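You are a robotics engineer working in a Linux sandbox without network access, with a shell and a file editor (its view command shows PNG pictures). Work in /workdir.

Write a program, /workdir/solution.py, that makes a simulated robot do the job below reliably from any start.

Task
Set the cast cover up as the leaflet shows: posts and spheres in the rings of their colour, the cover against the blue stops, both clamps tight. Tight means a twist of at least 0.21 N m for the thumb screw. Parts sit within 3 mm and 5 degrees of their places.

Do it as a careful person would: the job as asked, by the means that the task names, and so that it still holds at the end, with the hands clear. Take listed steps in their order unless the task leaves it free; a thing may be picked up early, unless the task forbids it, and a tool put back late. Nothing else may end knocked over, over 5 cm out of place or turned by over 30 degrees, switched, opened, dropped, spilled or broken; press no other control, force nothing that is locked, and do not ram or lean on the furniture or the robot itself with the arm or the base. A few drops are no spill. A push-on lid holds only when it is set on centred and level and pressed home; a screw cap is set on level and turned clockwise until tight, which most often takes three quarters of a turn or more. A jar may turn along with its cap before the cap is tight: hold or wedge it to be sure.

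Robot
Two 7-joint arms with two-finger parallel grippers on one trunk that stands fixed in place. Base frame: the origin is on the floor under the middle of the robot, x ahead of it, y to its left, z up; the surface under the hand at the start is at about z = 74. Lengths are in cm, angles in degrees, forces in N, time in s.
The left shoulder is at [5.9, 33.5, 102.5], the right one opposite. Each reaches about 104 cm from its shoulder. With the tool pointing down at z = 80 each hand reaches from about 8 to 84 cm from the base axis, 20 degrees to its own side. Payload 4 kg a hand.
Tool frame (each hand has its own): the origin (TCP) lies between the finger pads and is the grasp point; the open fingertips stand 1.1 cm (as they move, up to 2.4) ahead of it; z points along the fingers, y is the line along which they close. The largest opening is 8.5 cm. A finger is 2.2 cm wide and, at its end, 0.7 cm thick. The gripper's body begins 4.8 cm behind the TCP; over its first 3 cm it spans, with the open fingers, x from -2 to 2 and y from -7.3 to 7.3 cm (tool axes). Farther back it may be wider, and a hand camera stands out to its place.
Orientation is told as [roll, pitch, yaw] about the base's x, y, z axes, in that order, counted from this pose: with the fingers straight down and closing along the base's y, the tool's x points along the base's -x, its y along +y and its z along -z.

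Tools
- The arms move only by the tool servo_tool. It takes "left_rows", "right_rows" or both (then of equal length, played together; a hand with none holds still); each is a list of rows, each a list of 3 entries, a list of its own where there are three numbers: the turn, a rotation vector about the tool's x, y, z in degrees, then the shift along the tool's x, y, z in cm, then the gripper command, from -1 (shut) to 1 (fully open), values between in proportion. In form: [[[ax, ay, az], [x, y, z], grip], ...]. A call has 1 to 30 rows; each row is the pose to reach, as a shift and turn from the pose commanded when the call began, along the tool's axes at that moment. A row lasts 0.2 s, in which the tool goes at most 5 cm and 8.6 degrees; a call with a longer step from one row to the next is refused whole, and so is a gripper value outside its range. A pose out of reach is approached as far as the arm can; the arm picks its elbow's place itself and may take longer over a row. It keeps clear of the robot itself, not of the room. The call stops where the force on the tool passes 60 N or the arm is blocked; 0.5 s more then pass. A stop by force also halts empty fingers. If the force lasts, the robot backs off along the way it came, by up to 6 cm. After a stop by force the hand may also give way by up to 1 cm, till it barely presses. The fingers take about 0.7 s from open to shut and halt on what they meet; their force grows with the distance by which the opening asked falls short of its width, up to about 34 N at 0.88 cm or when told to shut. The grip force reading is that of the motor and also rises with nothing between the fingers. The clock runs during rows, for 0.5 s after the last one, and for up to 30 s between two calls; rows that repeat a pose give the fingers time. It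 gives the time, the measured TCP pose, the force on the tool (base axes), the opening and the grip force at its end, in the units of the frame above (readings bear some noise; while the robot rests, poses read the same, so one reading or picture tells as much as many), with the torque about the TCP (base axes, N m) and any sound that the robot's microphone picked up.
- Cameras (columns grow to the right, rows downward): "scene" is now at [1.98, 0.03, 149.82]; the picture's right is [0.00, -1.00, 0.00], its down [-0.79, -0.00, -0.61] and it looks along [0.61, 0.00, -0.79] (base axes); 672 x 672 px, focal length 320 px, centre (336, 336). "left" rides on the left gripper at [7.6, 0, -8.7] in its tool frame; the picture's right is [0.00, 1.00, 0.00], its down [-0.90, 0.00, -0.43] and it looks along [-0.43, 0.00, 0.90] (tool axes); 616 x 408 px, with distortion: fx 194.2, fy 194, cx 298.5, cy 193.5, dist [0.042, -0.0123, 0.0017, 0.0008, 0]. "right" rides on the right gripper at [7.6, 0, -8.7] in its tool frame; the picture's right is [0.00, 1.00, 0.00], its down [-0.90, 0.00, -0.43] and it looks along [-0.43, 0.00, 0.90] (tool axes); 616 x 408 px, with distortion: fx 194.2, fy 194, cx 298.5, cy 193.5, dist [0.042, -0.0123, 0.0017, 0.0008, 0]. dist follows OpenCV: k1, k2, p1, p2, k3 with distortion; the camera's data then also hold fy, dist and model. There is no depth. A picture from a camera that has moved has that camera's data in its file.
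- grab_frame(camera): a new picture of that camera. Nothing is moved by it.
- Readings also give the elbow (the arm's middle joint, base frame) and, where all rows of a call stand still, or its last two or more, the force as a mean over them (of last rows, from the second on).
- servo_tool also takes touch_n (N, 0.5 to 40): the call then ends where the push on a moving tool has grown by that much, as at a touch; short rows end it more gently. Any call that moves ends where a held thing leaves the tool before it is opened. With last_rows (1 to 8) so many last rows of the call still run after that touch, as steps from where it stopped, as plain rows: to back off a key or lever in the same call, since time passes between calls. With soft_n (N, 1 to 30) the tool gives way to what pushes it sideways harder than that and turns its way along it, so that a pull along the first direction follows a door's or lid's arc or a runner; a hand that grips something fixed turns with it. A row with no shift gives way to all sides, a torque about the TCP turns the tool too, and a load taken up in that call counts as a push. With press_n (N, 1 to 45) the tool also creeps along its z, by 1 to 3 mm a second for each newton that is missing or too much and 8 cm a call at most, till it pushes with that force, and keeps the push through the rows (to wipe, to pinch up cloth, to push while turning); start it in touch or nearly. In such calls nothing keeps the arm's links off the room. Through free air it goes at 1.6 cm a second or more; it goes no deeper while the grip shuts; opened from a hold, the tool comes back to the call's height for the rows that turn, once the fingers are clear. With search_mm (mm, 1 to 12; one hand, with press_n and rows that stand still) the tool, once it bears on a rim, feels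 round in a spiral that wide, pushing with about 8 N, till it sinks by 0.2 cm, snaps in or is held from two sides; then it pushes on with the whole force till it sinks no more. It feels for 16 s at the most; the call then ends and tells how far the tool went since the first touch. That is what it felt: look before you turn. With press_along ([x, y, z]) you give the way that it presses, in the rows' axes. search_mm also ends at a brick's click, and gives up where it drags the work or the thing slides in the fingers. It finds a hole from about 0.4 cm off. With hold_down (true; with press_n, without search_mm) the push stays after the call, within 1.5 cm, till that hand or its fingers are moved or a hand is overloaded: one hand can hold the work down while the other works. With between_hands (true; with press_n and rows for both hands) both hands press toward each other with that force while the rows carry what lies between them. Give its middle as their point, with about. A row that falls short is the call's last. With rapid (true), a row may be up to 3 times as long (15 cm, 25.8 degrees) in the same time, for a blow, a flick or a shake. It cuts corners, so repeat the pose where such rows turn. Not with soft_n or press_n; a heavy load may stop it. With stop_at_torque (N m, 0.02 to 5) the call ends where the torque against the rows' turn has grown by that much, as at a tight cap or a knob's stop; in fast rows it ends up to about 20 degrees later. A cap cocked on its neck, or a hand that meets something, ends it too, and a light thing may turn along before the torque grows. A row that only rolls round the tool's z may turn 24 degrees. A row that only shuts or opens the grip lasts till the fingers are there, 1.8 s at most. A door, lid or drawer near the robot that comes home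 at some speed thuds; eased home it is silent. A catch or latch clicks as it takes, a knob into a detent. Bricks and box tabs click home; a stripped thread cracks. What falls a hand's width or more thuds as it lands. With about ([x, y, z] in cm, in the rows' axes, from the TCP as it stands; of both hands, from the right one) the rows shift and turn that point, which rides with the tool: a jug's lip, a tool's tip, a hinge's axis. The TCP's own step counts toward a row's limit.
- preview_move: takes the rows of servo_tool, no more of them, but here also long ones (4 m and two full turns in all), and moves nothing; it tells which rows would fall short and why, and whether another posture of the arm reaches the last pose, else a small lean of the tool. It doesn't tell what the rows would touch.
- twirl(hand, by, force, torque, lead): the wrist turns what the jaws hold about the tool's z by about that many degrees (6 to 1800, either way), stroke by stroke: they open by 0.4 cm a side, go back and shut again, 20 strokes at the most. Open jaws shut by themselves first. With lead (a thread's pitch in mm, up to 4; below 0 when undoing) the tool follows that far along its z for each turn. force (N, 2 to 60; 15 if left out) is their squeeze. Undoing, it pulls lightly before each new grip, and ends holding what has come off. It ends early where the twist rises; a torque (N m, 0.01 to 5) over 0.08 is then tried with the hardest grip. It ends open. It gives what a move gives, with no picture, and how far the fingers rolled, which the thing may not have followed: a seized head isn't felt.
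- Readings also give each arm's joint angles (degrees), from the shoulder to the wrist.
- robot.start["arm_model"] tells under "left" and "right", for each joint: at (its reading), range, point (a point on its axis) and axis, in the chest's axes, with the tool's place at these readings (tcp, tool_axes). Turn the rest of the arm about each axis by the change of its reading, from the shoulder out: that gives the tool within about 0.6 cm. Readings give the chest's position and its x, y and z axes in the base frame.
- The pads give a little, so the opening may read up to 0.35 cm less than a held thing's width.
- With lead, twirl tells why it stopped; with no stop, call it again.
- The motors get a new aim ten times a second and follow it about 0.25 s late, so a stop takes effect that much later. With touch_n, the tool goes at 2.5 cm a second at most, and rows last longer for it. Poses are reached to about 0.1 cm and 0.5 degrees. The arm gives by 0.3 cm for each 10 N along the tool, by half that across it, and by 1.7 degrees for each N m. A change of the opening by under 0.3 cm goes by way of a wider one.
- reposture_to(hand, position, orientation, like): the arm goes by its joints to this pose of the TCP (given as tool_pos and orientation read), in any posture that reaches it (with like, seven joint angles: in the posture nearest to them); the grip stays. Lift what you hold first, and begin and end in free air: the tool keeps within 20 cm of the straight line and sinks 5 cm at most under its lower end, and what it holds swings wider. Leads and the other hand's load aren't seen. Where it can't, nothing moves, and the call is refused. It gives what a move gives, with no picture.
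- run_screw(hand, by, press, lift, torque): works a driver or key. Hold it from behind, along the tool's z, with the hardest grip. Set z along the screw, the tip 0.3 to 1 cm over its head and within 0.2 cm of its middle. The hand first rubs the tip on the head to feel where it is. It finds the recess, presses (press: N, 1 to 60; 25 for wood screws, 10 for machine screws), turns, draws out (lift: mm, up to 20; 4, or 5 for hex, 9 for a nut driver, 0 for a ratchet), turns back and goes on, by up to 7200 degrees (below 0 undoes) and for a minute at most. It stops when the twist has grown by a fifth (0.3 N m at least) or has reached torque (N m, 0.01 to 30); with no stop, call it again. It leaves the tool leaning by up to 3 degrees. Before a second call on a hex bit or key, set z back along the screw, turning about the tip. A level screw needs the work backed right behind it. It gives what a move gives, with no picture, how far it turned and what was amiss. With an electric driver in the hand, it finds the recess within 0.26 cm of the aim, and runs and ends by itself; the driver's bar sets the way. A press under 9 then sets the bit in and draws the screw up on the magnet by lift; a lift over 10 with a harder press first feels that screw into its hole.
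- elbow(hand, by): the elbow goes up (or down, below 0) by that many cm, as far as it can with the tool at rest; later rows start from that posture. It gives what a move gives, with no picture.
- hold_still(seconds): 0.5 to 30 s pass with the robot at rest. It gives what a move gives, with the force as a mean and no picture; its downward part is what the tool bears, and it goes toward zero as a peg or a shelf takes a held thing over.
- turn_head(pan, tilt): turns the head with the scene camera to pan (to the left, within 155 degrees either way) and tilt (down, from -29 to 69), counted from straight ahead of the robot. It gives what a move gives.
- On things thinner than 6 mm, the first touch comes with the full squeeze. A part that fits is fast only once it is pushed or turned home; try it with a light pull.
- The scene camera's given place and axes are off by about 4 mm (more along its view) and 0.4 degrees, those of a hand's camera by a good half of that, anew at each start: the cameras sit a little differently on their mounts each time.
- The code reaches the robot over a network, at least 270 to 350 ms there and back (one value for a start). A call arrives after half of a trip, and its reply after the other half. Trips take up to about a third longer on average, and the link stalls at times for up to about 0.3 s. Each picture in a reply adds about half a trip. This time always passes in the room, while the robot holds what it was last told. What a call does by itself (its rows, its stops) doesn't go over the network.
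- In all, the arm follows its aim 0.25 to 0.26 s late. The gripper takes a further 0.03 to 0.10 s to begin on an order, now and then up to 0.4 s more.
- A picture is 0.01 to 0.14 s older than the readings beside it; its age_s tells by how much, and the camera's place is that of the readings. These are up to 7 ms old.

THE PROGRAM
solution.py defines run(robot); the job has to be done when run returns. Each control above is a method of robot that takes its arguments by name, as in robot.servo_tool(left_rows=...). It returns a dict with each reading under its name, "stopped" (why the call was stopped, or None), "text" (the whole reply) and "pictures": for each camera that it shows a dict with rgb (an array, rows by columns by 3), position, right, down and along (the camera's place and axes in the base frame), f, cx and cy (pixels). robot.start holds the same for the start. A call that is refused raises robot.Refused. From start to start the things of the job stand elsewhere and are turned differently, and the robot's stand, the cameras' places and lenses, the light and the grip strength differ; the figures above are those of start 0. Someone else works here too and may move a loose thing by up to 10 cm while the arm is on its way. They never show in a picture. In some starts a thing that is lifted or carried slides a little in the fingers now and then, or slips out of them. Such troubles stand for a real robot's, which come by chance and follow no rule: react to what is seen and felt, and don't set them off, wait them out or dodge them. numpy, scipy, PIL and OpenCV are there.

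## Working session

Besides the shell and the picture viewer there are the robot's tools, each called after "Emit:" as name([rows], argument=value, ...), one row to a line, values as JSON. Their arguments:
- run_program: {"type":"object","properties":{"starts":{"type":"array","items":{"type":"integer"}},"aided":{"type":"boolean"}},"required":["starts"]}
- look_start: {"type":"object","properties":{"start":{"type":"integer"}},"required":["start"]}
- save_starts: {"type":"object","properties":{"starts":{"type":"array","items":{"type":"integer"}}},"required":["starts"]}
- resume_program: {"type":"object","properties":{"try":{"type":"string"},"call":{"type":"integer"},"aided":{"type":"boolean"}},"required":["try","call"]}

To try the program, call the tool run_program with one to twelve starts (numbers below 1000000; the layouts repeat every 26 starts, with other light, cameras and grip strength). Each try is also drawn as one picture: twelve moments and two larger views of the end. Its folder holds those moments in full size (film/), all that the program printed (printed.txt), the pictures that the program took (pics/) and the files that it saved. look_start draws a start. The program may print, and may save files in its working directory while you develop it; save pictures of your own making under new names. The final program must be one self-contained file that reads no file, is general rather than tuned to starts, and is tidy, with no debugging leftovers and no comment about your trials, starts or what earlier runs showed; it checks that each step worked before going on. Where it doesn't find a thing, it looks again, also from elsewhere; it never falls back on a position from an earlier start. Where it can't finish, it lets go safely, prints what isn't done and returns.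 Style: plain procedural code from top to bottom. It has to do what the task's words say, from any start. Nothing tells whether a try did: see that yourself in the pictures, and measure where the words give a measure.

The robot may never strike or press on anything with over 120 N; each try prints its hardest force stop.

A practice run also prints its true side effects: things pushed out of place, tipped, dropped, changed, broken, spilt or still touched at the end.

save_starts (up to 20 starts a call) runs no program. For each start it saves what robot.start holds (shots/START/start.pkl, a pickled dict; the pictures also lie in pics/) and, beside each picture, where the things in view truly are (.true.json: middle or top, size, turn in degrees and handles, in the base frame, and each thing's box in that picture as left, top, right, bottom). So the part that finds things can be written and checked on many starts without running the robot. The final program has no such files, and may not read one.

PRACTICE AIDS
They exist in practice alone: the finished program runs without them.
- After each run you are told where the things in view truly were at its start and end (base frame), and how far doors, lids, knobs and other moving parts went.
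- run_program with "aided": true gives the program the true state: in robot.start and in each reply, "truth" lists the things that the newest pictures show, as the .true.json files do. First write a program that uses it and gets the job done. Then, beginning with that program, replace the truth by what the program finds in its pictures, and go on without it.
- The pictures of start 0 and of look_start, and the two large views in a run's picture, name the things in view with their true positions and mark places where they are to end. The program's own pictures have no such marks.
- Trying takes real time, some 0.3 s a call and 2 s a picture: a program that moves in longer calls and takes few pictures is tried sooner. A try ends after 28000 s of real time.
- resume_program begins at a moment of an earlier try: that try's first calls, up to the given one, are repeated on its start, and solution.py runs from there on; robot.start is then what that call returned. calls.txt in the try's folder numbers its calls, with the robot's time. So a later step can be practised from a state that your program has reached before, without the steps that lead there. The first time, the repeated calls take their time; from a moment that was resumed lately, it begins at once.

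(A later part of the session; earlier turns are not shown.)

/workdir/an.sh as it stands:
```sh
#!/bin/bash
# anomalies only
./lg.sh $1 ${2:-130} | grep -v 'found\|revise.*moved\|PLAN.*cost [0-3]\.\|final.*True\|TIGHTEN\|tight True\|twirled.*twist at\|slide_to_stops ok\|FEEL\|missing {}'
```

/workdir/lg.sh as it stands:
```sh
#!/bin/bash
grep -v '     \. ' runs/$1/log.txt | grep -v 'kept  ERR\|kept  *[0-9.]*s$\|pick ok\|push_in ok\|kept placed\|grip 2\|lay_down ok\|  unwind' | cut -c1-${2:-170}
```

```bash
cd /workdir; for s in 83 140; do echo "== $s"; ./lg.sh 019_start$s 125 | awk '$1>31' | grep -v 'FIND.*missing {}\|FEEL\|final' ; done
```

```text
== 83
 50  112.5   revise strap [  9.59 -44.1   -1.59] t0 moved [-0.11 -0.07  0.  ]   0.2s
 50  112.5 PLAN standoff [18.29  4.28 -0.3 ] t0 left to [4. 4. 0.]  cost 0.2 lean 0 0 gap 0.90 0.5s
 73  152.4 PLAN standoff [-17.24  10.88  -0.3 ] t0 left to [-4.  4.  0.]  cost 0.9 lean -30 -30 gap 0.90 0.3s
 77  160.3   revise standoff [-17.4  10.9  -0.3] t0 moved [-0.16  0.02  0.  ]  ERR [-0.21  0.02  0.02] true tilt 0 0.2s
 96  190.4 PLAN standoff [13.96  8.66 -0.3 ] t0 left to [ 0. -4.  0.]  cost 0.2 lean 0 0 gap 0.90 0.7s
119  232.3 PLAN button [-7.2  39.36 -0.75] t0 left to [-4.   4.   2.5]  cost 1.4 lean -10 -10 gap 0.90 0.8s
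141  274.5 PLAN button [16.12 12.87 -0.81] t90 left to [18.01 12.77 -0.8 ]  cost 6.6 lean 0 0 gap 0.90 28.9s
156  328.7   revise button [17.91 12.66 -0.8 ] t90 moved [-0.1  -0.11  0.  ]  ERR [-0.1  -0.01  0.01] true tilt 90 0.4s
156  328.7 PLAN button [17.91 12.66 -0.8 ] t90 left to [4.  4.  2.5]  cost 6.3 lean 60 -30 gap 0.90 0.9s
161  338.0   revise button [17.94 12.86 -0.8 ] t90 moved [0.03 0.2  0.  ]  ERR [-0.07  0.18  0.01] true tilt 90 0.6s
178  367.0 PLAN post [ 3.36 21.66 -0.61] t90 left to [19.83 15.97 -0.6 ]  cost 1.7 lean -10 -10 gap 0.90 14.1s
182  385.0   revise button [ 4.82 17.32 -0.8 ] t90 moved [ 0.03 -0.09  0.  ]  ERR [-0.    0.03  0.01] true tilt 90 0.5s
194  409.8   revise post [19.58 15.98 -0.6 ] t90 moved [-0.25  0.01  0.  ]  ERR [-0.05  0.01  0.01] true tilt 90 0.2s
194  409.8 PLAN button [ 4.82 17.32 -0.8 ] t90 left to [18.01  7.27 -0.8 ]  cost 7.2 lean 0 0 gap 0.50 9.5s
210  441.8   revise button [18.18  7.13 -0.8 ] t90 moved [ 0.18 -0.14  0.  ]  ERR [-0.03  0.06  0.01] true tilt 90 0.2s
210  441.8 PLAN button [18.18  7.13 -0.8 ] t90 left to [ 0.  -4.   2.5]  cost 6.3 lean 60 -30 gap 0.90 0.2s
222  469.0   GO FAILED left [ 1.7  -4.   11.56] [ 2.8 15.4] [ 60.  87. -39.]
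222  469.0 SEARCH
253  513.3   revise cover [15.8  30.67 -1.6 ] t0 moved [ 0.   -0.02  0.  ]  ERR [-0.01  0.1   0.07] true tilt 0 12.1s
253  513.3 FIND 26s missing {'button': 1}
253  513.3 PLAN button NONE []
253  513.3 SEARCH
284  586.5 FIND 29s missing {'button': 1}
284  586.5 PLAN button NONE []
284  586.5 SEARCH
315  659.5 FIND 26s missing {'button': 1}
315  659.5 PLAN button NONE []
315  659.5 SEARCH
346  733.3 FIND 22s missing {'button': 1}
346  733.3 PLAN button NONE []
346  733.3 SEARCH
377  807.5 FIND 21s missing {'button': 1}
377  807.5 PLAN button NONE []
377  807.5 SEARCH
408  883.6 FIND 24s missing {'button': 1}
408  883.6 PLAN button NONE []
408  883.6 SEARCH
439  958.9 FIND 20s missing {'button': 1}
439  958.9 PLAN button NONE []
439  958.9 SEARCH
470 1032.3 FIND 24s missing {'button': 1}
470 1032.3 PLAN button NONE []
470 1032.3 SEARCH
501 1104.3 FIND 28s missing {'button': 1}
501 1104.3 PLAN button NONE []
501 1104.3 SEARCH
532 1177.3 FIND 18s missing {'button': 1}
532 1177.3 PLAN button NONE []
532 1177.3 SEARCH
563 1246.5 FIND 22s missing {'button': 1}
563 1246.5 PLAN button NONE []
563 1246.5 SEARCH
594 1318.6 FIND 23s missing {'button': 1}
594 1318.6 PLAN button NONE []
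594 1318.6 SEARCH
625 1392.4 FIND 20s missing {'button': 1}
625 1392.4 PLAN button NONE []
625 1392.4 SEARCH
656 1463.7 FIND 24s missing {'button': 1}
656 1463.7 PLAN button NONE []
656 1463.7 SEARCH
687 1537.5 FIND 23s missing {'button': 1}
689 1573.1 END real 2287 s button
== 140
 49  111.9   revise strap [-0.38 49.41 -1.59] t0 moved [-0.12 -0.1   0.  ]   0.2s
 49  111.9 PLAN strap [ 6.73 -4.49  0.01] t0 right to [21.74 -3.49 -1.59]  cost 3.5 lean 10 10 gap 0.90 0.5s
 65  141.9   revise strap [21.82 -3.35 -1.59] t0 moved [0.08 0.14 0.  ]  ERR [-0.02  0.04  0.04] true tilt 0 0.2s
 65  141.9 PLAN standoff [-11.98  -2.51  -0.3 ] t0 right to [-4.  4.  0.]  cost 0.2 lean 0 0 gap 0.90 0.6s
 76  164.1 SEARCH
107  211.2   revise cover [14.01 25.6  -1.6 ] t0 moved [-0.01 -0.05  0.  ]  ERR [-0.03 -0.    0.08] true tilt 0 10.8s
107  211.2   revise screw [  3.7  -17.86   0.06] t95 moved [ 0.02  0.01 -0.03]   10.8s
107  211.2   found standoff [-2.12  7.08  1.  ] t90 m0.80 s0.66
107  211.2 PLAN standoff [-15.83  19.94  -0.3 ] t0 left to [-4.  4.  0.]  cost 0.2 lean 0 0 gap 0.90 1.4s
128  263.2 PLAN standoff [11.05 41.79 -0.3 ] t0 left to [4. 4. 0.]  cost 0.3 lean 10 10 gap 0.90 1.2s
149  302.0 PLAN standoff [-2.12  7.08  1.  ] t90 left to [ 0. -4.  0.]  cost 3.3 lean 50 -40 gap 0.90 0.4s
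172  343.8 PLAN button [-9.57 42.74 -0.75] t0 left to [-4.   4.   2.5]  cost 1.0 lean 0 0 gap 0.90 0.7s
192  380.6 PLAN button [-12.39  13.94  -0.75] t0 left to [4.  4.  2.5]  cost 1.5 lean 10 10 gap 0.90 0.7s
196  390.5   revise button [-12.55  14.03  -0.35] t180 moved [-0.16  0.09 -0.34]  ERR [-0.19  0.13  0.08] true tilt 0 0.4s
196  390.5 PLAN cover [14.01 25.6  -1.6 ] t0 left to [12.04 38.51 -1.6 ]  cost 0.2 lean 10 10 gap 0.90 19.4s
206  421.6   GO FAILED left [12.47 38.81 12.81] [15.1  1.8] [61. 59. -5.]
206  421.6 SEARCH
237  465.9   revise button [-12.39  13.92  -0.75] t0 moved [ 0.16 -0.11  0.34]  ERR [-0.03  0.02  0.08] true tilt 0 10.4s
237  465.9   found cover [14.16 25.66 -1.6 ] t0 m0.91 s0.54
237  465.9 PLAN button [-12.39  13.92  -0.75] t0 left to [4.  4.  2.5]  cost 1.5 lean 10 10 gap 0.90 0.5s
258  515.6 PLAN cover [14.16 25.66 -1.6 ] t0 left to [12.04 38.51 -1.6 ]  cost 0.2 lean 10 10 gap 0.90 3.6s
262  523.8   revise cover [14.15 25.68 -1.6 ] t0 moved [-0.01  0.02  0.  ]  ERR [-0.09  0.07  0.08] true tilt 0 0.7s
276  549.2 PLAN button [16.35 24.9  -0.4 ] t93 left to [-11.96  42.81  -0.8 ]  cost 8.0 lean 15 0 gap 0.90 3.3s
280  559.0   revise button [16.35 24.9  -0.4 ] t93 GONE   0.6s
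280  559.0 FIND 7s missing {'button': 1}
280  559.0 SEARCH
311  607.4   found button [14.13 37.87 -0.75] t0 m0.52 s0.15
311  607.4 PLAN cover [12.04 38.51 -1.6 ] t0 left to [ 5.04 55.51 -1.6 ]  cost 0.2 lean 10 10 gap 0.90 7.6s
327  660.5   revise cover [ 4.92 55.61 -1.6 ] t0 moved [-0.12  0.1   0.  ]  ERR [-0.12 -0.    0.08] true tilt 0 0.1s
327  660.5 PLAN button [14.13 37.87 -0.75] t0 left to [ 0.  -4.   2.5]  cost 1.6 lean 10 10 gap 0.90 0.5s
331  665.6   revise button [14.13 37.87 -0.75] t0 GONE   0.7s
331  665.6   found button [ 8.93 52.02  3.88] t109 m0.49 s0.17
331  665.6 PLAN button [ 8.93 52.02  3.88] t109 left to [ 0.  -4.   2.5]  cost 5.6 lean -51 60 gap 0.50 0.3s
335  674.7   revise button [ 8.93 52.02  3.88] t109 GONE   1.1s
335  674.7   revise cover [ 4.88 55.36 -1.6 ] t0 moved [-0.04 -0.24  0.  ]  ERR [-0.17 -0.24  0.08] true tilt 0 1.1s
335  674.7   found button [ 4.83 58.49  0.02] t92 m0.53 s0.21
335  674.7 PLAN cover [ 4.88 55.36 -1.6 ] t0 left to [ 8.04 50.01 -1.6 ]  cost 0.2 lean 0 0 gap 0.90 5.0s
339  690.2   revise cover [ 4.91 55.64 -1.6 ] t0 moved [0.03 0.27 0.  ]  ERR [-0.14  0.03  0.08] true tilt 0 0.6s
351  712.6 PLAN button [ 4.83 58.49  0.02] t92 left to [ 0.  -4.   2.5]  cost 8.8 lean 52 -40 gap 0.90 0.4s
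355  720.2   revise button [ 4.83 58.49  0.02] t92 GONE   0.4s
355  720.2 FIND 1s missing {'button': 1}
355  720.2 SEARCH
386  771.3   revise screw [  3.69 -17.87   0.07] t95 moved [-0.01 -0.01  0.02]   8.7s
386  771.3   revise cover [ 7.97 50.11 -1.6 ] t0 moved [-0.07  0.1   0.  ]  ERR [-0.07  0.    0.08] true tilt 0 8.7s
386  771.3 FIND 21s missing {'button': 1}
386  771.3 PLAN button NONE []
386  771.3 SEARCH
417  845.0   revise screw [  3.7  -17.85   0.04] t95 moved [ 0.01  0.02 -0.03]   7.8s
417  845.0   found button [ 9.2  49.63 -0.08] t96 m0.49 s0.18
417  845.0 PLAN cover [ 7.97 50.11 -1.6 ] t0 left to [ 9.54 41.51 -1.6 ]  cost 0.2 lean 0 0 gap 0.90 5.5s
433  894.6 PLAN button [ 9.2  49.63 -0.08] t96 left to [-11.96  42.81  -0.8 ]  cost 7.3 lean 6 0 gap 0.90 7.3s
437  906.2   revise button [ 9.2  49.63 -0.08] t96 GONE   0.7s
437  906.2 FIND 2s missing {'button': 1}
437  906.2 SEARCH
468  951.4 FIND 20s missing {'button': 1}
468  951.4 PLAN button NONE []
468  951.4 SEARCH
499 1022.1 FIND 22s missing {'button': 1}
499 1022.1 PLAN button NONE []
499 1022.1 SEARCH
530 1094.3 FIND 22s missing {'button': 1}
530 1094.3 PLAN button NONE []
530 1094.3 SEARCH
561 1166.5   revise screw [  3.7  -17.87   0.07] t95 moved [-0.   -0.02  0.03]   8.0s
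561 1166.5 FIND 18s missing {'button': 1}
561 1166.5 PLAN button NONE []
561 1166.5 SEARCH
592 1235.0 FIND 16s missing {'button': 1}
592 1235.0 PLAN button NONE []
592 1235.0 SEARCH
623 1301.7   revise screw [  3.7  -17.84   0.06] t96 moved [0.   0.03 0.  ]   7.2s
623 1301.7 FIND 17s missing {'button': 1}
623 1301.7 PLAN button NONE []
623 1301.7 SEARCH
654 1369.2   revise screw [  3.67 -17.87   0.07] t95 moved [-0.03 -0.03  0.  ]   7.4s
654 1369.2 FIND 16s missing {'button': 1}
654 1369.2 PLAN button NONE []
654 1369.2 SEARCH
685 1437.4   revise screw [  3.7  -17.86   0.05] t95 moved [ 0.03  0.01 -0.02]   7.0s
685 1437.4 FIND 16s missing {'button': 1}
687 1467.1 END real 2095 s button
```

```bash
cd /workdir; ./lg.sh 019_start223 135 | awk '$1>31' | grep -v 'FIND.*missing {}\|FEEL\|final' | awk '$1>300' | head -70; ./lg.sh 019_start223 135 | grep 'pillar' | head -3;  ./lg.sh 019_start140 | awk '$1==31' | grep -i 'button\|FIND'; for s in 29 56 113 167 195; do echo "== $s"; ./an.sh 019_start$s 125 | grep -v 'push_screw_in ok\|PLAN.*cost [4-7]\.'; done
```

```text
312  621.6 PLAN cover [19.26 32.52 -1.6 ] t0 left to [0.8  0.2  3.75]  cost 0.4 lean 10 10 gap 0.90 0.2s
334  659.0   slide_to_stops ok off [ 0.07 -0.01  0.03]
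338  661.5 PLAN pillar [-15.35 -15.69  -0.3 ] t0 right to [ -0.01 -12.     0.  ]  cost 0.0 lean 0 0 gap 0.90 0.4s
362  705.7 PLAN pillar NONE ['pillar [ 34.56 -28.48  -0.6 ] t90']
362  705.7 SEARCH
393  762.1   revise pillar [ 34.36 -28.39  -0.6 ] t90 moved [-0.2   0.32  0.  ]   8.7s
393  762.1 PLAN pillar NONE ['pillar [ 34.36 -28.39  -0.6 ] t90']
393  762.1 SEARCH
424  822.3 PLAN pillar NONE ['pillar [ 34.36 -28.39  -0.6 ] t90']
424  822.3 SEARCH
455  883.9   revise pillar [ 34.38 -28.52  -0.6 ] t90 moved [ 0.   -0.51  0.  ]   6.1s
455  883.9 PLAN pillar NONE ['pillar [ 34.38 -28.52  -0.6 ] t90']
455  883.9 SEARCH
486  951.0   revise pillar [ 34.45 -28.46  -0.6 ] t90 moved [0.09 0.21 0.  ]   6.6s
486  951.0 PLAN pillar NONE ['pillar [ 34.45 -28.46  -0.6 ] t90']
486  951.0 SEARCH
517 1013.9   revise pillar [ 34.38 -28.39  -0.6 ] t90 moved [-0.07  0.32  0.  ]   7.3s
517 1013.9 PLAN pillar NONE ['pillar [ 34.38 -28.39  -0.6 ] t90']
517 1013.9 SEARCH
548 1077.2 PLAN pillar NONE ['pillar [ 34.38 -28.39  -0.6 ] t90']
548 1077.2 SEARCH
579 1136.3   revise pillar [ 34.39 -28.53  -0.6 ] t90 moved [-0.   -0.54  0.  ]   7.6s
579 1136.3 PLAN pillar NONE ['pillar [ 34.39 -28.53  -0.6 ] t90']
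579 1136.3 SEARCH
610 1195.8   revise pillar [ 34.44 -28.48  -0.6 ] t90 moved [0.06 0.2  0.  ]   9.7s
610 1195.8   revise cover [0.91 0.24 3.75] t0 moved [0.11 0.04 0.  ] placed ERR [0.02 0.04 0.13] true tilt 0 9.7s
610 1195.8 PLAN pillar NONE ['pillar [ 34.44 -28.48  -0.6 ] t90']
610 1195.8 SEARCH
641 1259.9   revise pillar [ 34.35 -28.4   -0.6 ] t90 moved [-0.09  0.32  0.  ]   5.7s
641 1259.9 PLAN pillar NONE ['pillar [ 34.35 -28.4   -0.6 ] t90']
641 1259.9 SEARCH
672 1318.2 PLAN pillar NONE ['pillar [ 34.35 -28.4   -0.6 ] t90']
672 1318.2 SEARCH
703 1376.5   revise pillar [ 34.38 -28.51  -0.6 ] t90 moved [ 0.02 -0.51  0.  ]   4.3s
703 1376.5 PLAN pillar NONE ['pillar [ 34.38 -28.51  -0.6 ] t90']
703 1376.5 SEARCH
734 1434.5   revise pillar [ 34.47 -28.51  -0.6 ] t90 moved [0.11 0.15 0.  ]   8.8s
734 1434.5 PLAN pillar NONE ['pillar [ 34.47 -28.51  -0.6 ] t90']
734 1434.5 SEARCH
765 1493.3   revise pillar [ 34.36 -28.4   -0.6 ] t90 moved [-0.12  0.34  0.  ]   5.1s
765 1493.3 PLAN pillar NONE ['pillar [ 34.36 -28.4   -0.6 ] t90']
765 1493.3 SEARCH
796 1550.6 PLAN pillar NONE ['pillar [ 34.36 -28.4   -0.6 ] t90']
796 1550.6 SEARCH
827 1610.9   revise pillar [ 34.42 -28.54  -0.6 ] t90 moved [ 0.04 -0.51  0.  ]   7.8s
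827 1610.9 PLAN pillar NONE ['pillar [ 34.42 -28.54  -0.6 ] t90']
827 1610.9 SEARCH
858 1673.0   revise pillar [ 34.45 -28.48  -0.6 ] t90 moved [0.05 0.2  0.  ]   4.9s
858 1673.0 PLAN pillar NONE ['pillar [ 34.45 -28.48  -0.6 ] t90']
858 1673.0 SEARCH
889 1734.3   revise pillar [ 34.37 -28.39  -0.6 ] t90 moved [-0.08  0.33  0.  ]   4.5s
891 1745.8 END real 2345 s pillar
 31   40.1   found pillar [-15.35 -15.69  -0.3 ] t0 m0.76 s0.64
 31   40.1   found pillar [ 34.56 -28.48  -0.6 ] t90 m0.80 s0.72
338  661.5 PLAN pillar [-15.35 -15.69  -0.3 ] t0 right to [ -0.01 -12.     0.  ]  cost 0.0 lean 0 0 gap 0.90 0.4s
 31   46.8   found button [-12.39  13.94  -0.75] t0 m0.54 s0.34
 31   46.8   found button [-9.57 42.74 -0.75] t0 m0.71 s0.33
 31   46.8   found button [16.35 24.9  -0.4 ] t93 m0.52 s0.16
 31   46.8 FIND 336s missing {}
== 29
188  374.2   pick FAILED lean 0 gap 0.90
188  374.2 SEARCH
254  511.9   GO FAILED left [ 6.7  63.42  5.4 ] [1.  1.4] [ 74. 127. 123.]
483  926.9   GO FAILED left [ 7.13 20.05 11.87] [41.1 23.1] [ 61.  71. 102.]
483  926.9 SEARCH
548 1073.2   GO FAILED left [ 0.26  8.96 17.6 ] [ 22.8 143.5] [55. 54. 94.]
548 1073.2 SEARCH
725 1743.7 SEARCH
758 1802.1 END real 2274 s None
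== 56
553 1418.1 SEARCH
586 1473.0 END real 1867 s None
== 113
149  308.0 PLAN button [ -2.59 -25.2    1.65] t180 right to [ 12.94 -43.78  -0.8 ]  cost 12.5 lean 60 -30 gap 0.90 10.1s
192  401.0   revise button [4.  4.  2.5] t0 GONE placed  1.4s
192  401.0 SEARCH
223  447.5   revise sphere [ 20.25 -32.3    0.1 ] t89 GONE   10.5s
223  447.5 FIND 21s missing {'button': 1}
227  482.8 FIND 13s missing {'button': 1}
239  517.8 PLAN button NONE []
239  517.8 SEARCH
368  759.0   pick FAILED lean 0 gap 0.90
368  759.0 SEARCH
569 1160.3   GO FAILED right [ 27.92 -32.37   8.96] [2.3 7.8] [ 75. 119.  32.]
708 1792.7 SEARCH
741 1857.7 END real 2300 s None
== 167
181  348.4 PLAN button [-7.82  7.88  0.96] t164 left to [16.52 17.13 -0.8 ]  cost 13.1 lean -44 30 gap 0.90 12.1s
620 1518.2 SEARCH
653 1578.0 END real 2000 s None
== 195
126  253.0   revise button [ 0.7  44.52 -0.8 ] t90 GONE   0.2s
126  253.0 SEARCH
241  474.2 PLAN button [-2.25 46.   -0.35] t180 left to [17.   13.72 -0.8 ]  cost 11.7 lean 60 -30 gap 0.90 9.2s
634 1570.4 SEARCH
667 1626.3 END real 1991 s None
```

```bash
cd /workdir && wc -l src/* && cat mk.sh && ls runs | tail -20
```

```text
    87 src/a_base.py
   174 src/b_models.py
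   107 src/c1_views.py
   218 src/c2_render.py
   300 src/c3_find.py
   103 src/d_motion.py
   220 src/e_plan.py
   153 src/f_choose.py
   210 src/g_travel.py
   350 src/h_handle.py
    99 src/x_debug.py
  2021 total
#!/bin/bash
cd /workdir
if [ "$1" = final ]; then cat src/[a-w]*.py > solution.py; else cat src/[a-x]*.py > solution.py; fi
python -m py_compile solution.py && wc -l solution.py
014_start24
014_start7
015_start24
016_start2
017_start18
017_start20
017_start22
017_start24
018_start1
018_start12
018_start21
018_start8
019_start113
019_start140
019_start167
019_start195
019_start223
019_start29
019_start56
019_start83
```

```bash
cd /workdir && cat src/a_base.py src/b_models.py src/c1_views.py
```

```text
"""Sets the cast cover up on the fixture plate, step by step as the leaflet shows.

Both hand cameras survey the table and are calibrated on the plate's rings. Every thing is a set
of convex pieces whose outline is fitted to the pictures. Grasps are searched against a height map
of those pieces, a held part is measured by both cameras, and each part is looked at once it is set.
Lengths are in cm and angles in degrees; a pose is a 4 x 4 matrix.
"""
from functools import cache
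from itertools import product

import cv2
import numpy as np
from numpy.linalg import inv, norm
from scipy.ndimage import gaussian_filter
from scipy.optimize import least_squares
from scipy.spatial import ConvexHull, cKDTree
from scipy.spatial.transform import Rotation

HANDS = ('left', 'right')
SIDE = {'left': 1, 'right': -1}
OTHER = {'left': 'right', 'right': 'left'}
X, Y, Z = np.eye(3)
PITCH = 4.0
PLATE_THICKNESS = 1.6
RINGS = {'white': [(2, 3), (2, -3), (-2, 3), (-2, -3)], 'blue': [(-1, 2), (2, 1), (2, -1)],
         'gold': [(-1, 1), (1, 1), (0, -1)], 'red': [(0, 3), (0, -3)]}
CAMERA_IN_TOOL = np.array([7.6, 0, -8.7])
UPPER_ARM, FOREARM, WRIST = 42.1, 31.4, 31.0
FULL_OPENING = 8.5
TIGHTENING_TORQUE = 0.3  # N m, with a margin over the 0.21 that count as tight

S = {}  # what is known during a run: the robot, its last readings, the things and the pictures


# ---------------------------------------------------------------- poses

def unit(v):
    return v / (norm(v, axis=-1, keepdims=True) + 1e-12)


def beyond(value, low, high):
    return np.maximum(np.maximum(low - value, value - high), 0)


def angle_of(cosine):
    return np.degrees(np.arccos(np.clip(cosine, -1, 1)))


def shift(*p):
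    pose = np.eye(4)
    pose[:3, 3] = np.ravel(p)
    return pose


def turn(rotation_vector):
    pose = np.eye(4)
    pose[:3, :3] = cv2.Rodrigues(np.radians(np.asarray(rotation_vector, float)))[0]
    return pose


def pose_from(position, axes):
    pose = shift(position)
    pose[:3, :3] = Rotation.from_matrix(np.transpose(axes)).as_matrix()
    return pose


def turn_of(pose):
    return Rotation.from_matrix(pose[..., :3, :3]).as_rotvec(degrees=True)


def angle_between(poses, pose):
    return angle_of(((poses[..., :3, :3] * pose[:3, :3]).sum((-1, -2)) - 1) / 2)


def swing(a, b):
    """The smallest rotation vector that takes the direction a to b."""
    axis = np.cross(a, b)
    return unit(axis if norm(axis) > 1e-9 else np.cross(a, X + 0.3 * Y)) * np.degrees(np.arctan2(norm(axis), a @ b))


def apply(pose, points):
    return np.asarray(points, float) @ pose[:3, :3].T + pose[:3, 3]


def pointing_down(yaw, lean=0):
    """A tool orientation; a positive lean points the fingers toward the camera's side."""
    return turn(Z * yaw) @ turn(Y * (180 + lean))


# ---------------------------------------------------------------- the things, as convex pieces

# Log brightness against the table, red against blue, green against both: their means and spreads.
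COLOURS = {
    'table': ((-0.03, 0.149, -0.011), (0.16, 0.012, 0.005)),
    'plate': ((-0.82, -0.042, 0.022), (0.2, 0.018, 0.008)),
    'white': ((0.24, 0.008, 0.003), (0.14, 0.014, 0.005)),
    'cast': ((-0.1, -0.02, 0.011), (0.16, 0.014, 0.006)),
    'steel': ((-0.05, -0.008, 0.012), (0.28, 0.025, 0.008)),
    'black': ((-1.2, -0.015, 0.015), (0.38, 0.03, 0.01)),
    'gloss': ((-1.42, 0.07, 0.006), (0.28, 0.042, 0.007)),
    'gold': ((-0.45, 0.56, -0.095), (0.3, 0.1, 0.025)),
    'blue': ((-0.62, -0.42, 0.095), (0.25, 0.09, 0.022)),
    'red': ((-0.7, 0.51, 0.32), (0.32, 0.08, 0.055)),
    'hole': ((-0.9, 0.02, 0.003), (0.45, 0.035, 0.01)),
    'void': ((-1.5, 0.3, 0.1), (0.45, 0.25, 0.15)),
    'shade': ((-0.45, 0.062, 0.0), (0.33, 0.03, 0.006)),
    'mirror': ((-0.5, 0.02, 0.006), (0.35, 0.035, 0.009)),
    'mirrored table': ((-0.37, 0.108, -0.005), (0.18, 0.018, 0.006)),
    'print': ((-0.3, 0.0, 0.01), (0.6, 0.1, 0.04)),
    'room': ((-0.3, 0.0, 0.01), (0.6, 0.1, 0.04)),
    'robot': ((0, 0, 0), (1, 1, 1)),
}
MATERIAL = {name: i for i, name in enumerate(COLOURS)}
COLOUR_MEANS, COLOUR_SPREADS = np.array(list(COLOURS.values()), np.float32).transpose(1, 0, 2)
COLOUR_PEAKS = -np.log(COLOUR_SPREADS).sum(1)
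# How a smooth material looks where it mirrors what is above, and where it mirrors the ground.
LOOKS = {MATERIAL[name]: (MATERIAL[up], MATERIAL[down])
         for name, up, down in (('steel', 'steel', 'mirror'), ('mirror', 'steel', 'mirror'), ('plate', 'plate', 'gloss'))}
TABLE_TINT = np.float32([1.12, 1.0, 0.82])


def piece(points, material):
    points = np.array(points, float)
    planes = np.unique(ConvexHull(points).equations.round(5), axis=0)
    return {'points': points, 'planes': planes, 'material': MATERIAL[material]}


def box(xs, ys, zs, material):
    return piece([(x, y, z) for x in xs for y in ys for z in zs], material)


def rod(radius, zs, material, x=0, y=0, chamfer=0.0):
    profile = [(radius, zs[0]), (radius, zs[1] - chamfer)] + [(radius - chamfer, zs[1])] * (chamfer > 0)
    return piece([(x + r * np.cos(a), y + r * np.sin(a), z) for a in np.radians(np.arange(0, 360, 18)) for r, z in profile], material)


def directions(count):
    """Unit vectors spread evenly over all directions."""
    z, angles = np.linspace(-1, 1, count), 2.39996 * np.arange(count)
    return np.c_[np.sqrt(1 - z * z) * np.cos(angles), np.sqrt(1 - z * z) * np.sin(angles), z]


def block(xs, ys, height):
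    return [box(xs, ys, (0, height - 0.05), 'shade'), box(xs, ys, (height - 0.05, height), 'white')]


def rack(half_depth, height, holes):
    return [*block((-half_depth, half_depth), (-7.8, 7.8), height),
            *[rod(0.55, (z - 0.1, z + 0.01), 'hole', x, y) for x, y, z in holes]]


HOLES = {
    'plate': [(i * PITCH, j * PITCH, 0) for i in range(-2, 3) for j in range(-3, 4)],
    'post rack': [(x, y, 2.0) for x in (-5.2, 0, 5.2) for y in (-5.2, 0, 5.2)],
    'sphere rack': [(x, y, 2.0) for x in (-2.6, 2.6) for y in (-5.2, 0, 5.2)],
    'strap rest': [(x, -6.0, 3.4) for x in (-2.8, 2.8)],
}
SCREW_REACH = 4.0  # from a strap's heel hole to its screw hole
SCREW_LENGTH = 6.55

# A round part has its axis along z and its origin at the shoulder on which it sits.
MODELS = {
    'standoff': [rod(1.0, (0, 2.5), 'gold', chamfer=0.1), rod(0.5, (-1.3, 0), 'gold'), rod(0.33, (2.4, 2.51), 'void')],
    'button': [rod(0.8, (0, 0.95), 'mirror'), rod(0.8, (0.95, 1.25), 'steel', chamfer=0.25), rod(0.8, (-0.01, 0.02), 'steel'),
               rod(0.3, (-0.85, 0), 'mirror')],
    'post': [rod(1.0, (0, 4.95), 'blue', chamfer=0.25), rod(0.5, (-1.3, 0), 'blue')],
    'pillar': [rod(1.0, (0, 4.4), 'red'), rod(0.5, (-1.3, 0), 'red'), rod(0.3, (4.4, 5.2), 'red')],
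    'sphere': [piece(1.265 * directions(70) + 4.05 * Z, 'white'), rod(0.8, (0, 1.1), 'mirror', chamfer=0.15),
               rod(0.35, (1.1, 2.9), 'mirror'), rod(0.5, (-1.3, 0), 'mirror')],
    'screw': [rod(1.5, (0.75, 2.15), 'black'), rod(1.4, (2.1, 2.16), 'plate'), rod(0.75, (0, 0.75), 'black'),
              rod(0.39, (-4.75, 0), 'mirror'), rod(0.3, (-SCREW_LENGTH, -4.75), 'mirror')],
    'strap': [box((-1, 7.1), (-1, 1), (0, 1.2), 'red'), box((7.1, 8.4), (-1, 1), (0.06, 1.2), 'black'),
              box((7.1, 8.4), (-1, 1), (0, 0.06), 'red'),
              *[rod(radius, zs, 'void', x) for radius, x in ((0.36, 0), (0.48, SCREW_REACH)) for zs in ((-0.01, 0.05), (1.15, 1.21))]],
    'cover': [box((-6.2, 6.2), (-6.8, 6.8), (0, 0.55), 'cast'), rod(2.0, (0.55, 3.5), 'cast', -0.8, -0.2),
              rod(1.15, (0.55, 1.7), 'cast', 4.1, -2.45), rod(1.2, (3.4, 3.51), 'hole', -0.8, -0.2),
              *[rod(0.33, (0.45, 0.56), 'hole', x, y) for x in (-5, 5) for y in (-5.6, 5.6)],
              *[piece([(x, y + d, z) for x, y, z in ((-0.8, -0.2, 0.55), (-0.8, -0.2, 2.4), (*end, 0.55)) for d in (-0.15, 0.15)], 'cast')
                for end in ((5, 1.8), (-5.4, 1.5), (-5, -3.1))]],
    'post rack': rack(7.8, 2.0, HOLES['post rack']),
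    'sphere rack': rack(5.5, 2.0, HOLES['sphere rack']),
    'strap rest': [*rack(5.5, 0.7, HOLES['strap rest']), *block((-5.5, 5.5), (-7.8, -4.2), 3.4),
                   *block((-5, 5), (-1.6, -0.6), 1.6), *block((-5, 5), (5.55, 6.55), 1.6)],
    'leaflet': [piece([(x + d, y, z) for x, z in ((0, 0), (11.2, 28)) for d in (0, 0.3) for y in (-21, 21)], 'white'),
                piece([(x + d, y, z) for x, z in ((0.1, 0.4), (11, 27.5)) for d in (-0.1, 0) for y in (-20.5, 20.5)], 'room'),
                piece([(x, y, z) for x, z in ((0.5, 0), (11.5, 27.5), (16, 0)) for y in (-21, 21)], 'room')],
    'plate': [box((-10.4, 10.4), (-14.4, 14.4), (-PLATE_THICKNESS, 0), 'plate'),
              *[box((-1.1, 1.1), (s * 14.4, s * 16.6), (-1.6, -1.2), 'plate') for s in (-1, 1)],
              *[rod(0.5, (-1.2, -0.9), 'steel', 0, s * 15.5) for s in (-1, 1)],
              *[rod(1.4, (-0.1, 0.01), 'print', i * PITCH, j * PITCH) for holes in RINGS.values() for i, j in holes],
              *[rod(0.9, (-0.1, 0.01), 'print', 0, s * 2 * PITCH) for s in (-1, 1)],
              box((-10.1, -9), (-13, 13), (-0.1, 0.01), 'print'), box((-9, 9), (13.2, 14.1), (-0.1, 0.01), 'print')],
}
LYING_TILT = {'sphere': 83.5, 'screw': 81.5}  # the other round parts lie level
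COUNTS = {'standoff': 3, 'button': 3, 'post': 3, 'cover': 1, 'pillar': 2, 'strap': 2, 'screw': 2, 'sphere': 4}
ROUND = ('standoff', 'button', 'post', 'pillar', 'screw', 'sphere')
FIXTURES = ('leaflet', 'post rack', 'sphere rack', 'strap rest')


def in_rings(colour, height=0.0):
    return [shift(i * PITCH, j * PITCH, height) for i, j in RINGS[colour]]


# The leaflet's steps in their order, with the places of the parts in the plate's frame.
PLACES = {
    'standoff': in_rings('gold'),
    'button': in_rings('gold', 2.5),
    'post': in_rings('blue'),
    'cover': [shift(0.8, 0.2, 3.75)],
    'pillar': in_rings('red'),
    'strap': [place @ turn(Z * yaw) for place, yaw in zip(in_rings('red', 4.4), (-90, 90))],
    'screw': [shift(0, side * 2 * PITCH, 5.6) for side in (1, -1)],
    'sphere': in_rings('white'),
}


def fingertip(opening):
    """How far the fingertips stand ahead of the TCP."""
    return np.sqrt(5.7 ** 2 - (opening / 2 - 0.55) ** 2) - 3.3


def hand_pieces(opening):
    """The gripper and wrist in the tool frame: first the four pieces of the pads, then the rest."""
    w, t = opening / 2, fingertip(opening)
    links = [piece([(x, s * y, z) for x in (-1.95, 1.95)
                    for y, z in ((w + 0.3, t - 5), (w + 3.3, t - 5), (6.4 + w / 4, -6.5), (6.4 + w / 4, -9.5), (0, -9.5))], 'robot')
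             for s in (-1, 1)]
    return [*[box((-1.1, 1.1), (s * w, s * (w + 0.75)), (t - 3.8, t), 'robot') for s in (-1, 1)],
            *[box((-1.1, 1.1), (s * w, s * (w + 1.35)), (t - 3.8, t - 0.75), 'robot') for s in (-1, 1)],
            *[box((-1.4, 1.4), (s * w, s * (w + 3.3)), (t - 5.3, t - 3.8), 'robot') for s in (-1, 1)], *links,
            box((-2.2, 2.2), (-3.8, 3.8), (-10, -4.8), 'robot'), rod(3.9, (-14, -8.5), 'robot'), rod(4.7, (-36, -14), 'robot'),
            box((-5.5, 0), (-1.5, 1.5), (-11.8, -8.1), 'robot'), box((0, 8.3), (-4.5, 4.5), (-17, -14), 'robot'),
            box((3, 10), (-1.4, 1.4), (-11.3, -8.2), 'robot')]


def solids(kind):
    return [part for part in MODELS[kind] if part['material'] not in (MATERIAL['void'], MATERIAL['hole'])]


def corners(thing):
    return apply(thing['pose'], np.vstack([p['points'] for p in MODELS[thing['kind']]]))


def centre(thing):
    return corners(thing).mean(0)


def cast(part, pose, origin, rays, shine=False):
    """How far along each ray from the origin the convex piece is entered; infinite where it is missed.

    With shine, also tells which rays the piece mirrors upward.
    """
    normals = part['planes'][:, :3] @ pose[:3, :3].T
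    room = normals @ (pose[:3, 3] - origin) - part['planes'][:, 3] + 1e-9
    nearness = normals / room[:, None] @ rays.reshape(-1, 3).T
    enter, leave = nearness[room < 0].min(0, initial=1), nearness[room >= 0].max(0, initial=0)
    distance = np.where(enter > leave, 1 / np.maximum(enter, 1e-12), np.inf).reshape(rays.shape[:-1])
    if not shine:
        return distance
    faces = normals[np.where(room[:, None] < 0, nearness, np.inf).argmin(0)].reshape(rays.shape)
    return distance, rays[..., 2] > 2 * (rays * faces).sum(-1) * faces[..., 2] - 0.1


# ---------------------------------------------------------------- pictures and calibration

def make_view(name, picture):
    """An undistorted picture with its camera, and the places of both hands at that moment."""
    lens = np.array([[picture['f'], 0, picture['cx']], [0, picture.get('fy', picture['f']), picture['cy']], [0, 0, 1.0]])
    rgb = np.asarray(picture['rgb'], np.float32)
    maps = cv2.initUndistortRectifyMap(lens, np.array(picture.get('dist', [0] * 5), float), None, lens, rgb.shape[1::-1], cv2.CV_32F)
    given = pose_from(picture['position'], [picture['right'], picture['down'], picture['along']])
    rgb = cv2.remap(rgb, *maps, cv2.INTER_CUBIC, borderMode=cv2.BORDER_REPLICATE).clip(0, 255)
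    return {'name': name, 'lens': lens, 'given': given, 'pose': given @ S['mounts'][name], 'rgb': rgb,
            'blind': cv2.remap(np.zeros(rgb.shape[:2], np.uint8), *maps, cv2.INTER_NEAREST, borderValue=1) > 0,
            'hands': [(tool(hand), S['now'][hand + '_width']) for hand in HANDS]}


def project(view, points):
    local = (points - view['pose'][:3, 3]) @ view['pose'][:3, :3]
    return local[..., :2] / np.maximum(local[..., 2:], 0.5) * np.diag(view['lens'])[:2] + view['lens'][:2, 2]


def sample(image, pixels, outside=0.0):
    """The image's values at these pixels, given as rows by columns by 2."""
    return cv2.remap(image, pixels.astype(np.float32), None, cv2.INTER_LINEAR, borderValue=(outside,) * 4)


def level_grid(xs, ys, z):
    return np.stack(np.meshgrid(xs, ys, [z], indexing='ij'), -1)[:, :, 0]


def ring_contrasts(image):
    red, green, blue = image.transpose(2, 0, 1)
    return {'white': image.min(2), 'blue': blue - red, 'gold': green - blue, 'red': red - green}


def ring_template(half, cell, width):
    return np.exp(-((np.hypot(*np.mgrid[-half:half + 1, -half:half + 1]) * cell - 1.18) / width) ** 2).astype(np.float32)


def find_plate(views):
    """The plate's rough x, y, z and yaw, from the pattern of its coloured rings, or None."""
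    cell, kernel = 0.3, np.ones((5, 5))
    grid = level_grid(np.arange(20, 90, cell), np.arange(-50, 50, cell), 75.6)
    template = ring_template(7, cell, 0.25)
    response = dict.fromkeys(RINGS, 0)
    for view in views:
        image = sample(view['rgb'], project(view, grid), 120)
        dark = np.clip((115 - cv2.morphologyEx(image.mean(2), cv2.MORPH_OPEN, kernel)) / 25, 0, 1)
        for colour, contrast in ring_contrasts(image).items():
            lines = np.clip(cv2.morphologyEx(contrast, cv2.MORPH_TOPHAT, kernel) / 50, 0, 1) * dark
            response[colour] += cv2.filter2D(lines, -1, template / template.sum())
    best, place = 3, None
    for yaw in range(-45, 46):
        total = 0
        for colour, holes in RINGS.items():
            for i, j in holes:
                dx, dy, _ = apply(turn(Z * yaw), [i, j, 0]) * PITCH / cell
                total += cv2.warpAffine(response[colour], np.float32([[1, 0, -dy], [0, 1, -dx]]), grid.shape[1::-1])
        if total.max() > best:
            best, place = total.max(), np.r_[grid[np.unravel_index(total.argmax(), total.shape)], yaw]
    return place


def measure_rings(view, plate):
    """The rings that the view shows clearly: their places on the plate and in the picture."""
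    cell, found = 0.05, []
    template = ring_template(32, cell, 0.2)
    patch = level_grid(np.arange(-45, 46) * cell, np.arange(-45, 46) * cell, 0)
    for colour, holes in RINGS.items():
        for i, j in holes:
            centre = apply(plate, [i * PITCH, j * PITCH, 0])
            pixels = project(view, centre + patch)
            if unit(view['pose'][:3, 3] - centre)[2] < 0.5 or pixels.min() < 0 or (pixels >= view['rgb'].shape[1::-1]).any():
                continue
            match = cv2.matchTemplate(ring_contrasts(sample(view['rgb'], pixels))[colour], template, cv2.TM_CCOEFF_NORMED)
            a, b = np.unravel_index(match.argmax(), match.shape)
            if match[a, b] > 0.85 and min(a, b) > 0 and max(a, b) < len(match) - 1:
                offset = np.array([a + peak(*match[a - 1:a + 2, b]), b + peak(*match[a, b - 1:b + 2])]) - 13
                found.append([i * PITCH, j * PITCH, 0, *project(view, centre + np.r_[offset * cell, 0])])
    return np.array(found).reshape(-1, 5)


def peak(before, top, after):
    return 0.5 * (before - after) / np.minimum(before - 2 * top + after, -1e-9)


def calibrate(views, place):
    """Finds the plate and how the hand cameras sit on their mounts; returns the plate's pose, or None."""
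    def set_poses(x):
        for hand, error in zip(HANDS, x[4:].reshape(2, 6)):
            S['mounts'][hand] = shift(error[:3]) @ turn(error[3:])
        for view in views:
            view['pose'] = view['given'] @ S['mounts'][view['name']]
        return shift(x[:3]) @ turn(Z * x[3])

    def residuals(x):
        plate = set_poses(x)
        errors = [(project(view, apply(plate, found[:, :3])) - found[:, 3:]).ravel() for view, found in zip(views, rings)]
        return np.r_[np.concatenate(errors) / 0.25, x[4:] / 0.3]

    x = np.r_[place, np.zeros(12)]
    for _ in range(3):
        plate = set_poses(x)
        rings = [measure_rings(view, plate) for view in views]
        x = least_squares(residuals, x, loss='soft_l1').x
    counts = [sum(len(found) for view, found in zip(views, rings) if view['name'] == hand) for hand in HANDS]
    return set_poses(x) if min(counts) >= 12 else None
```

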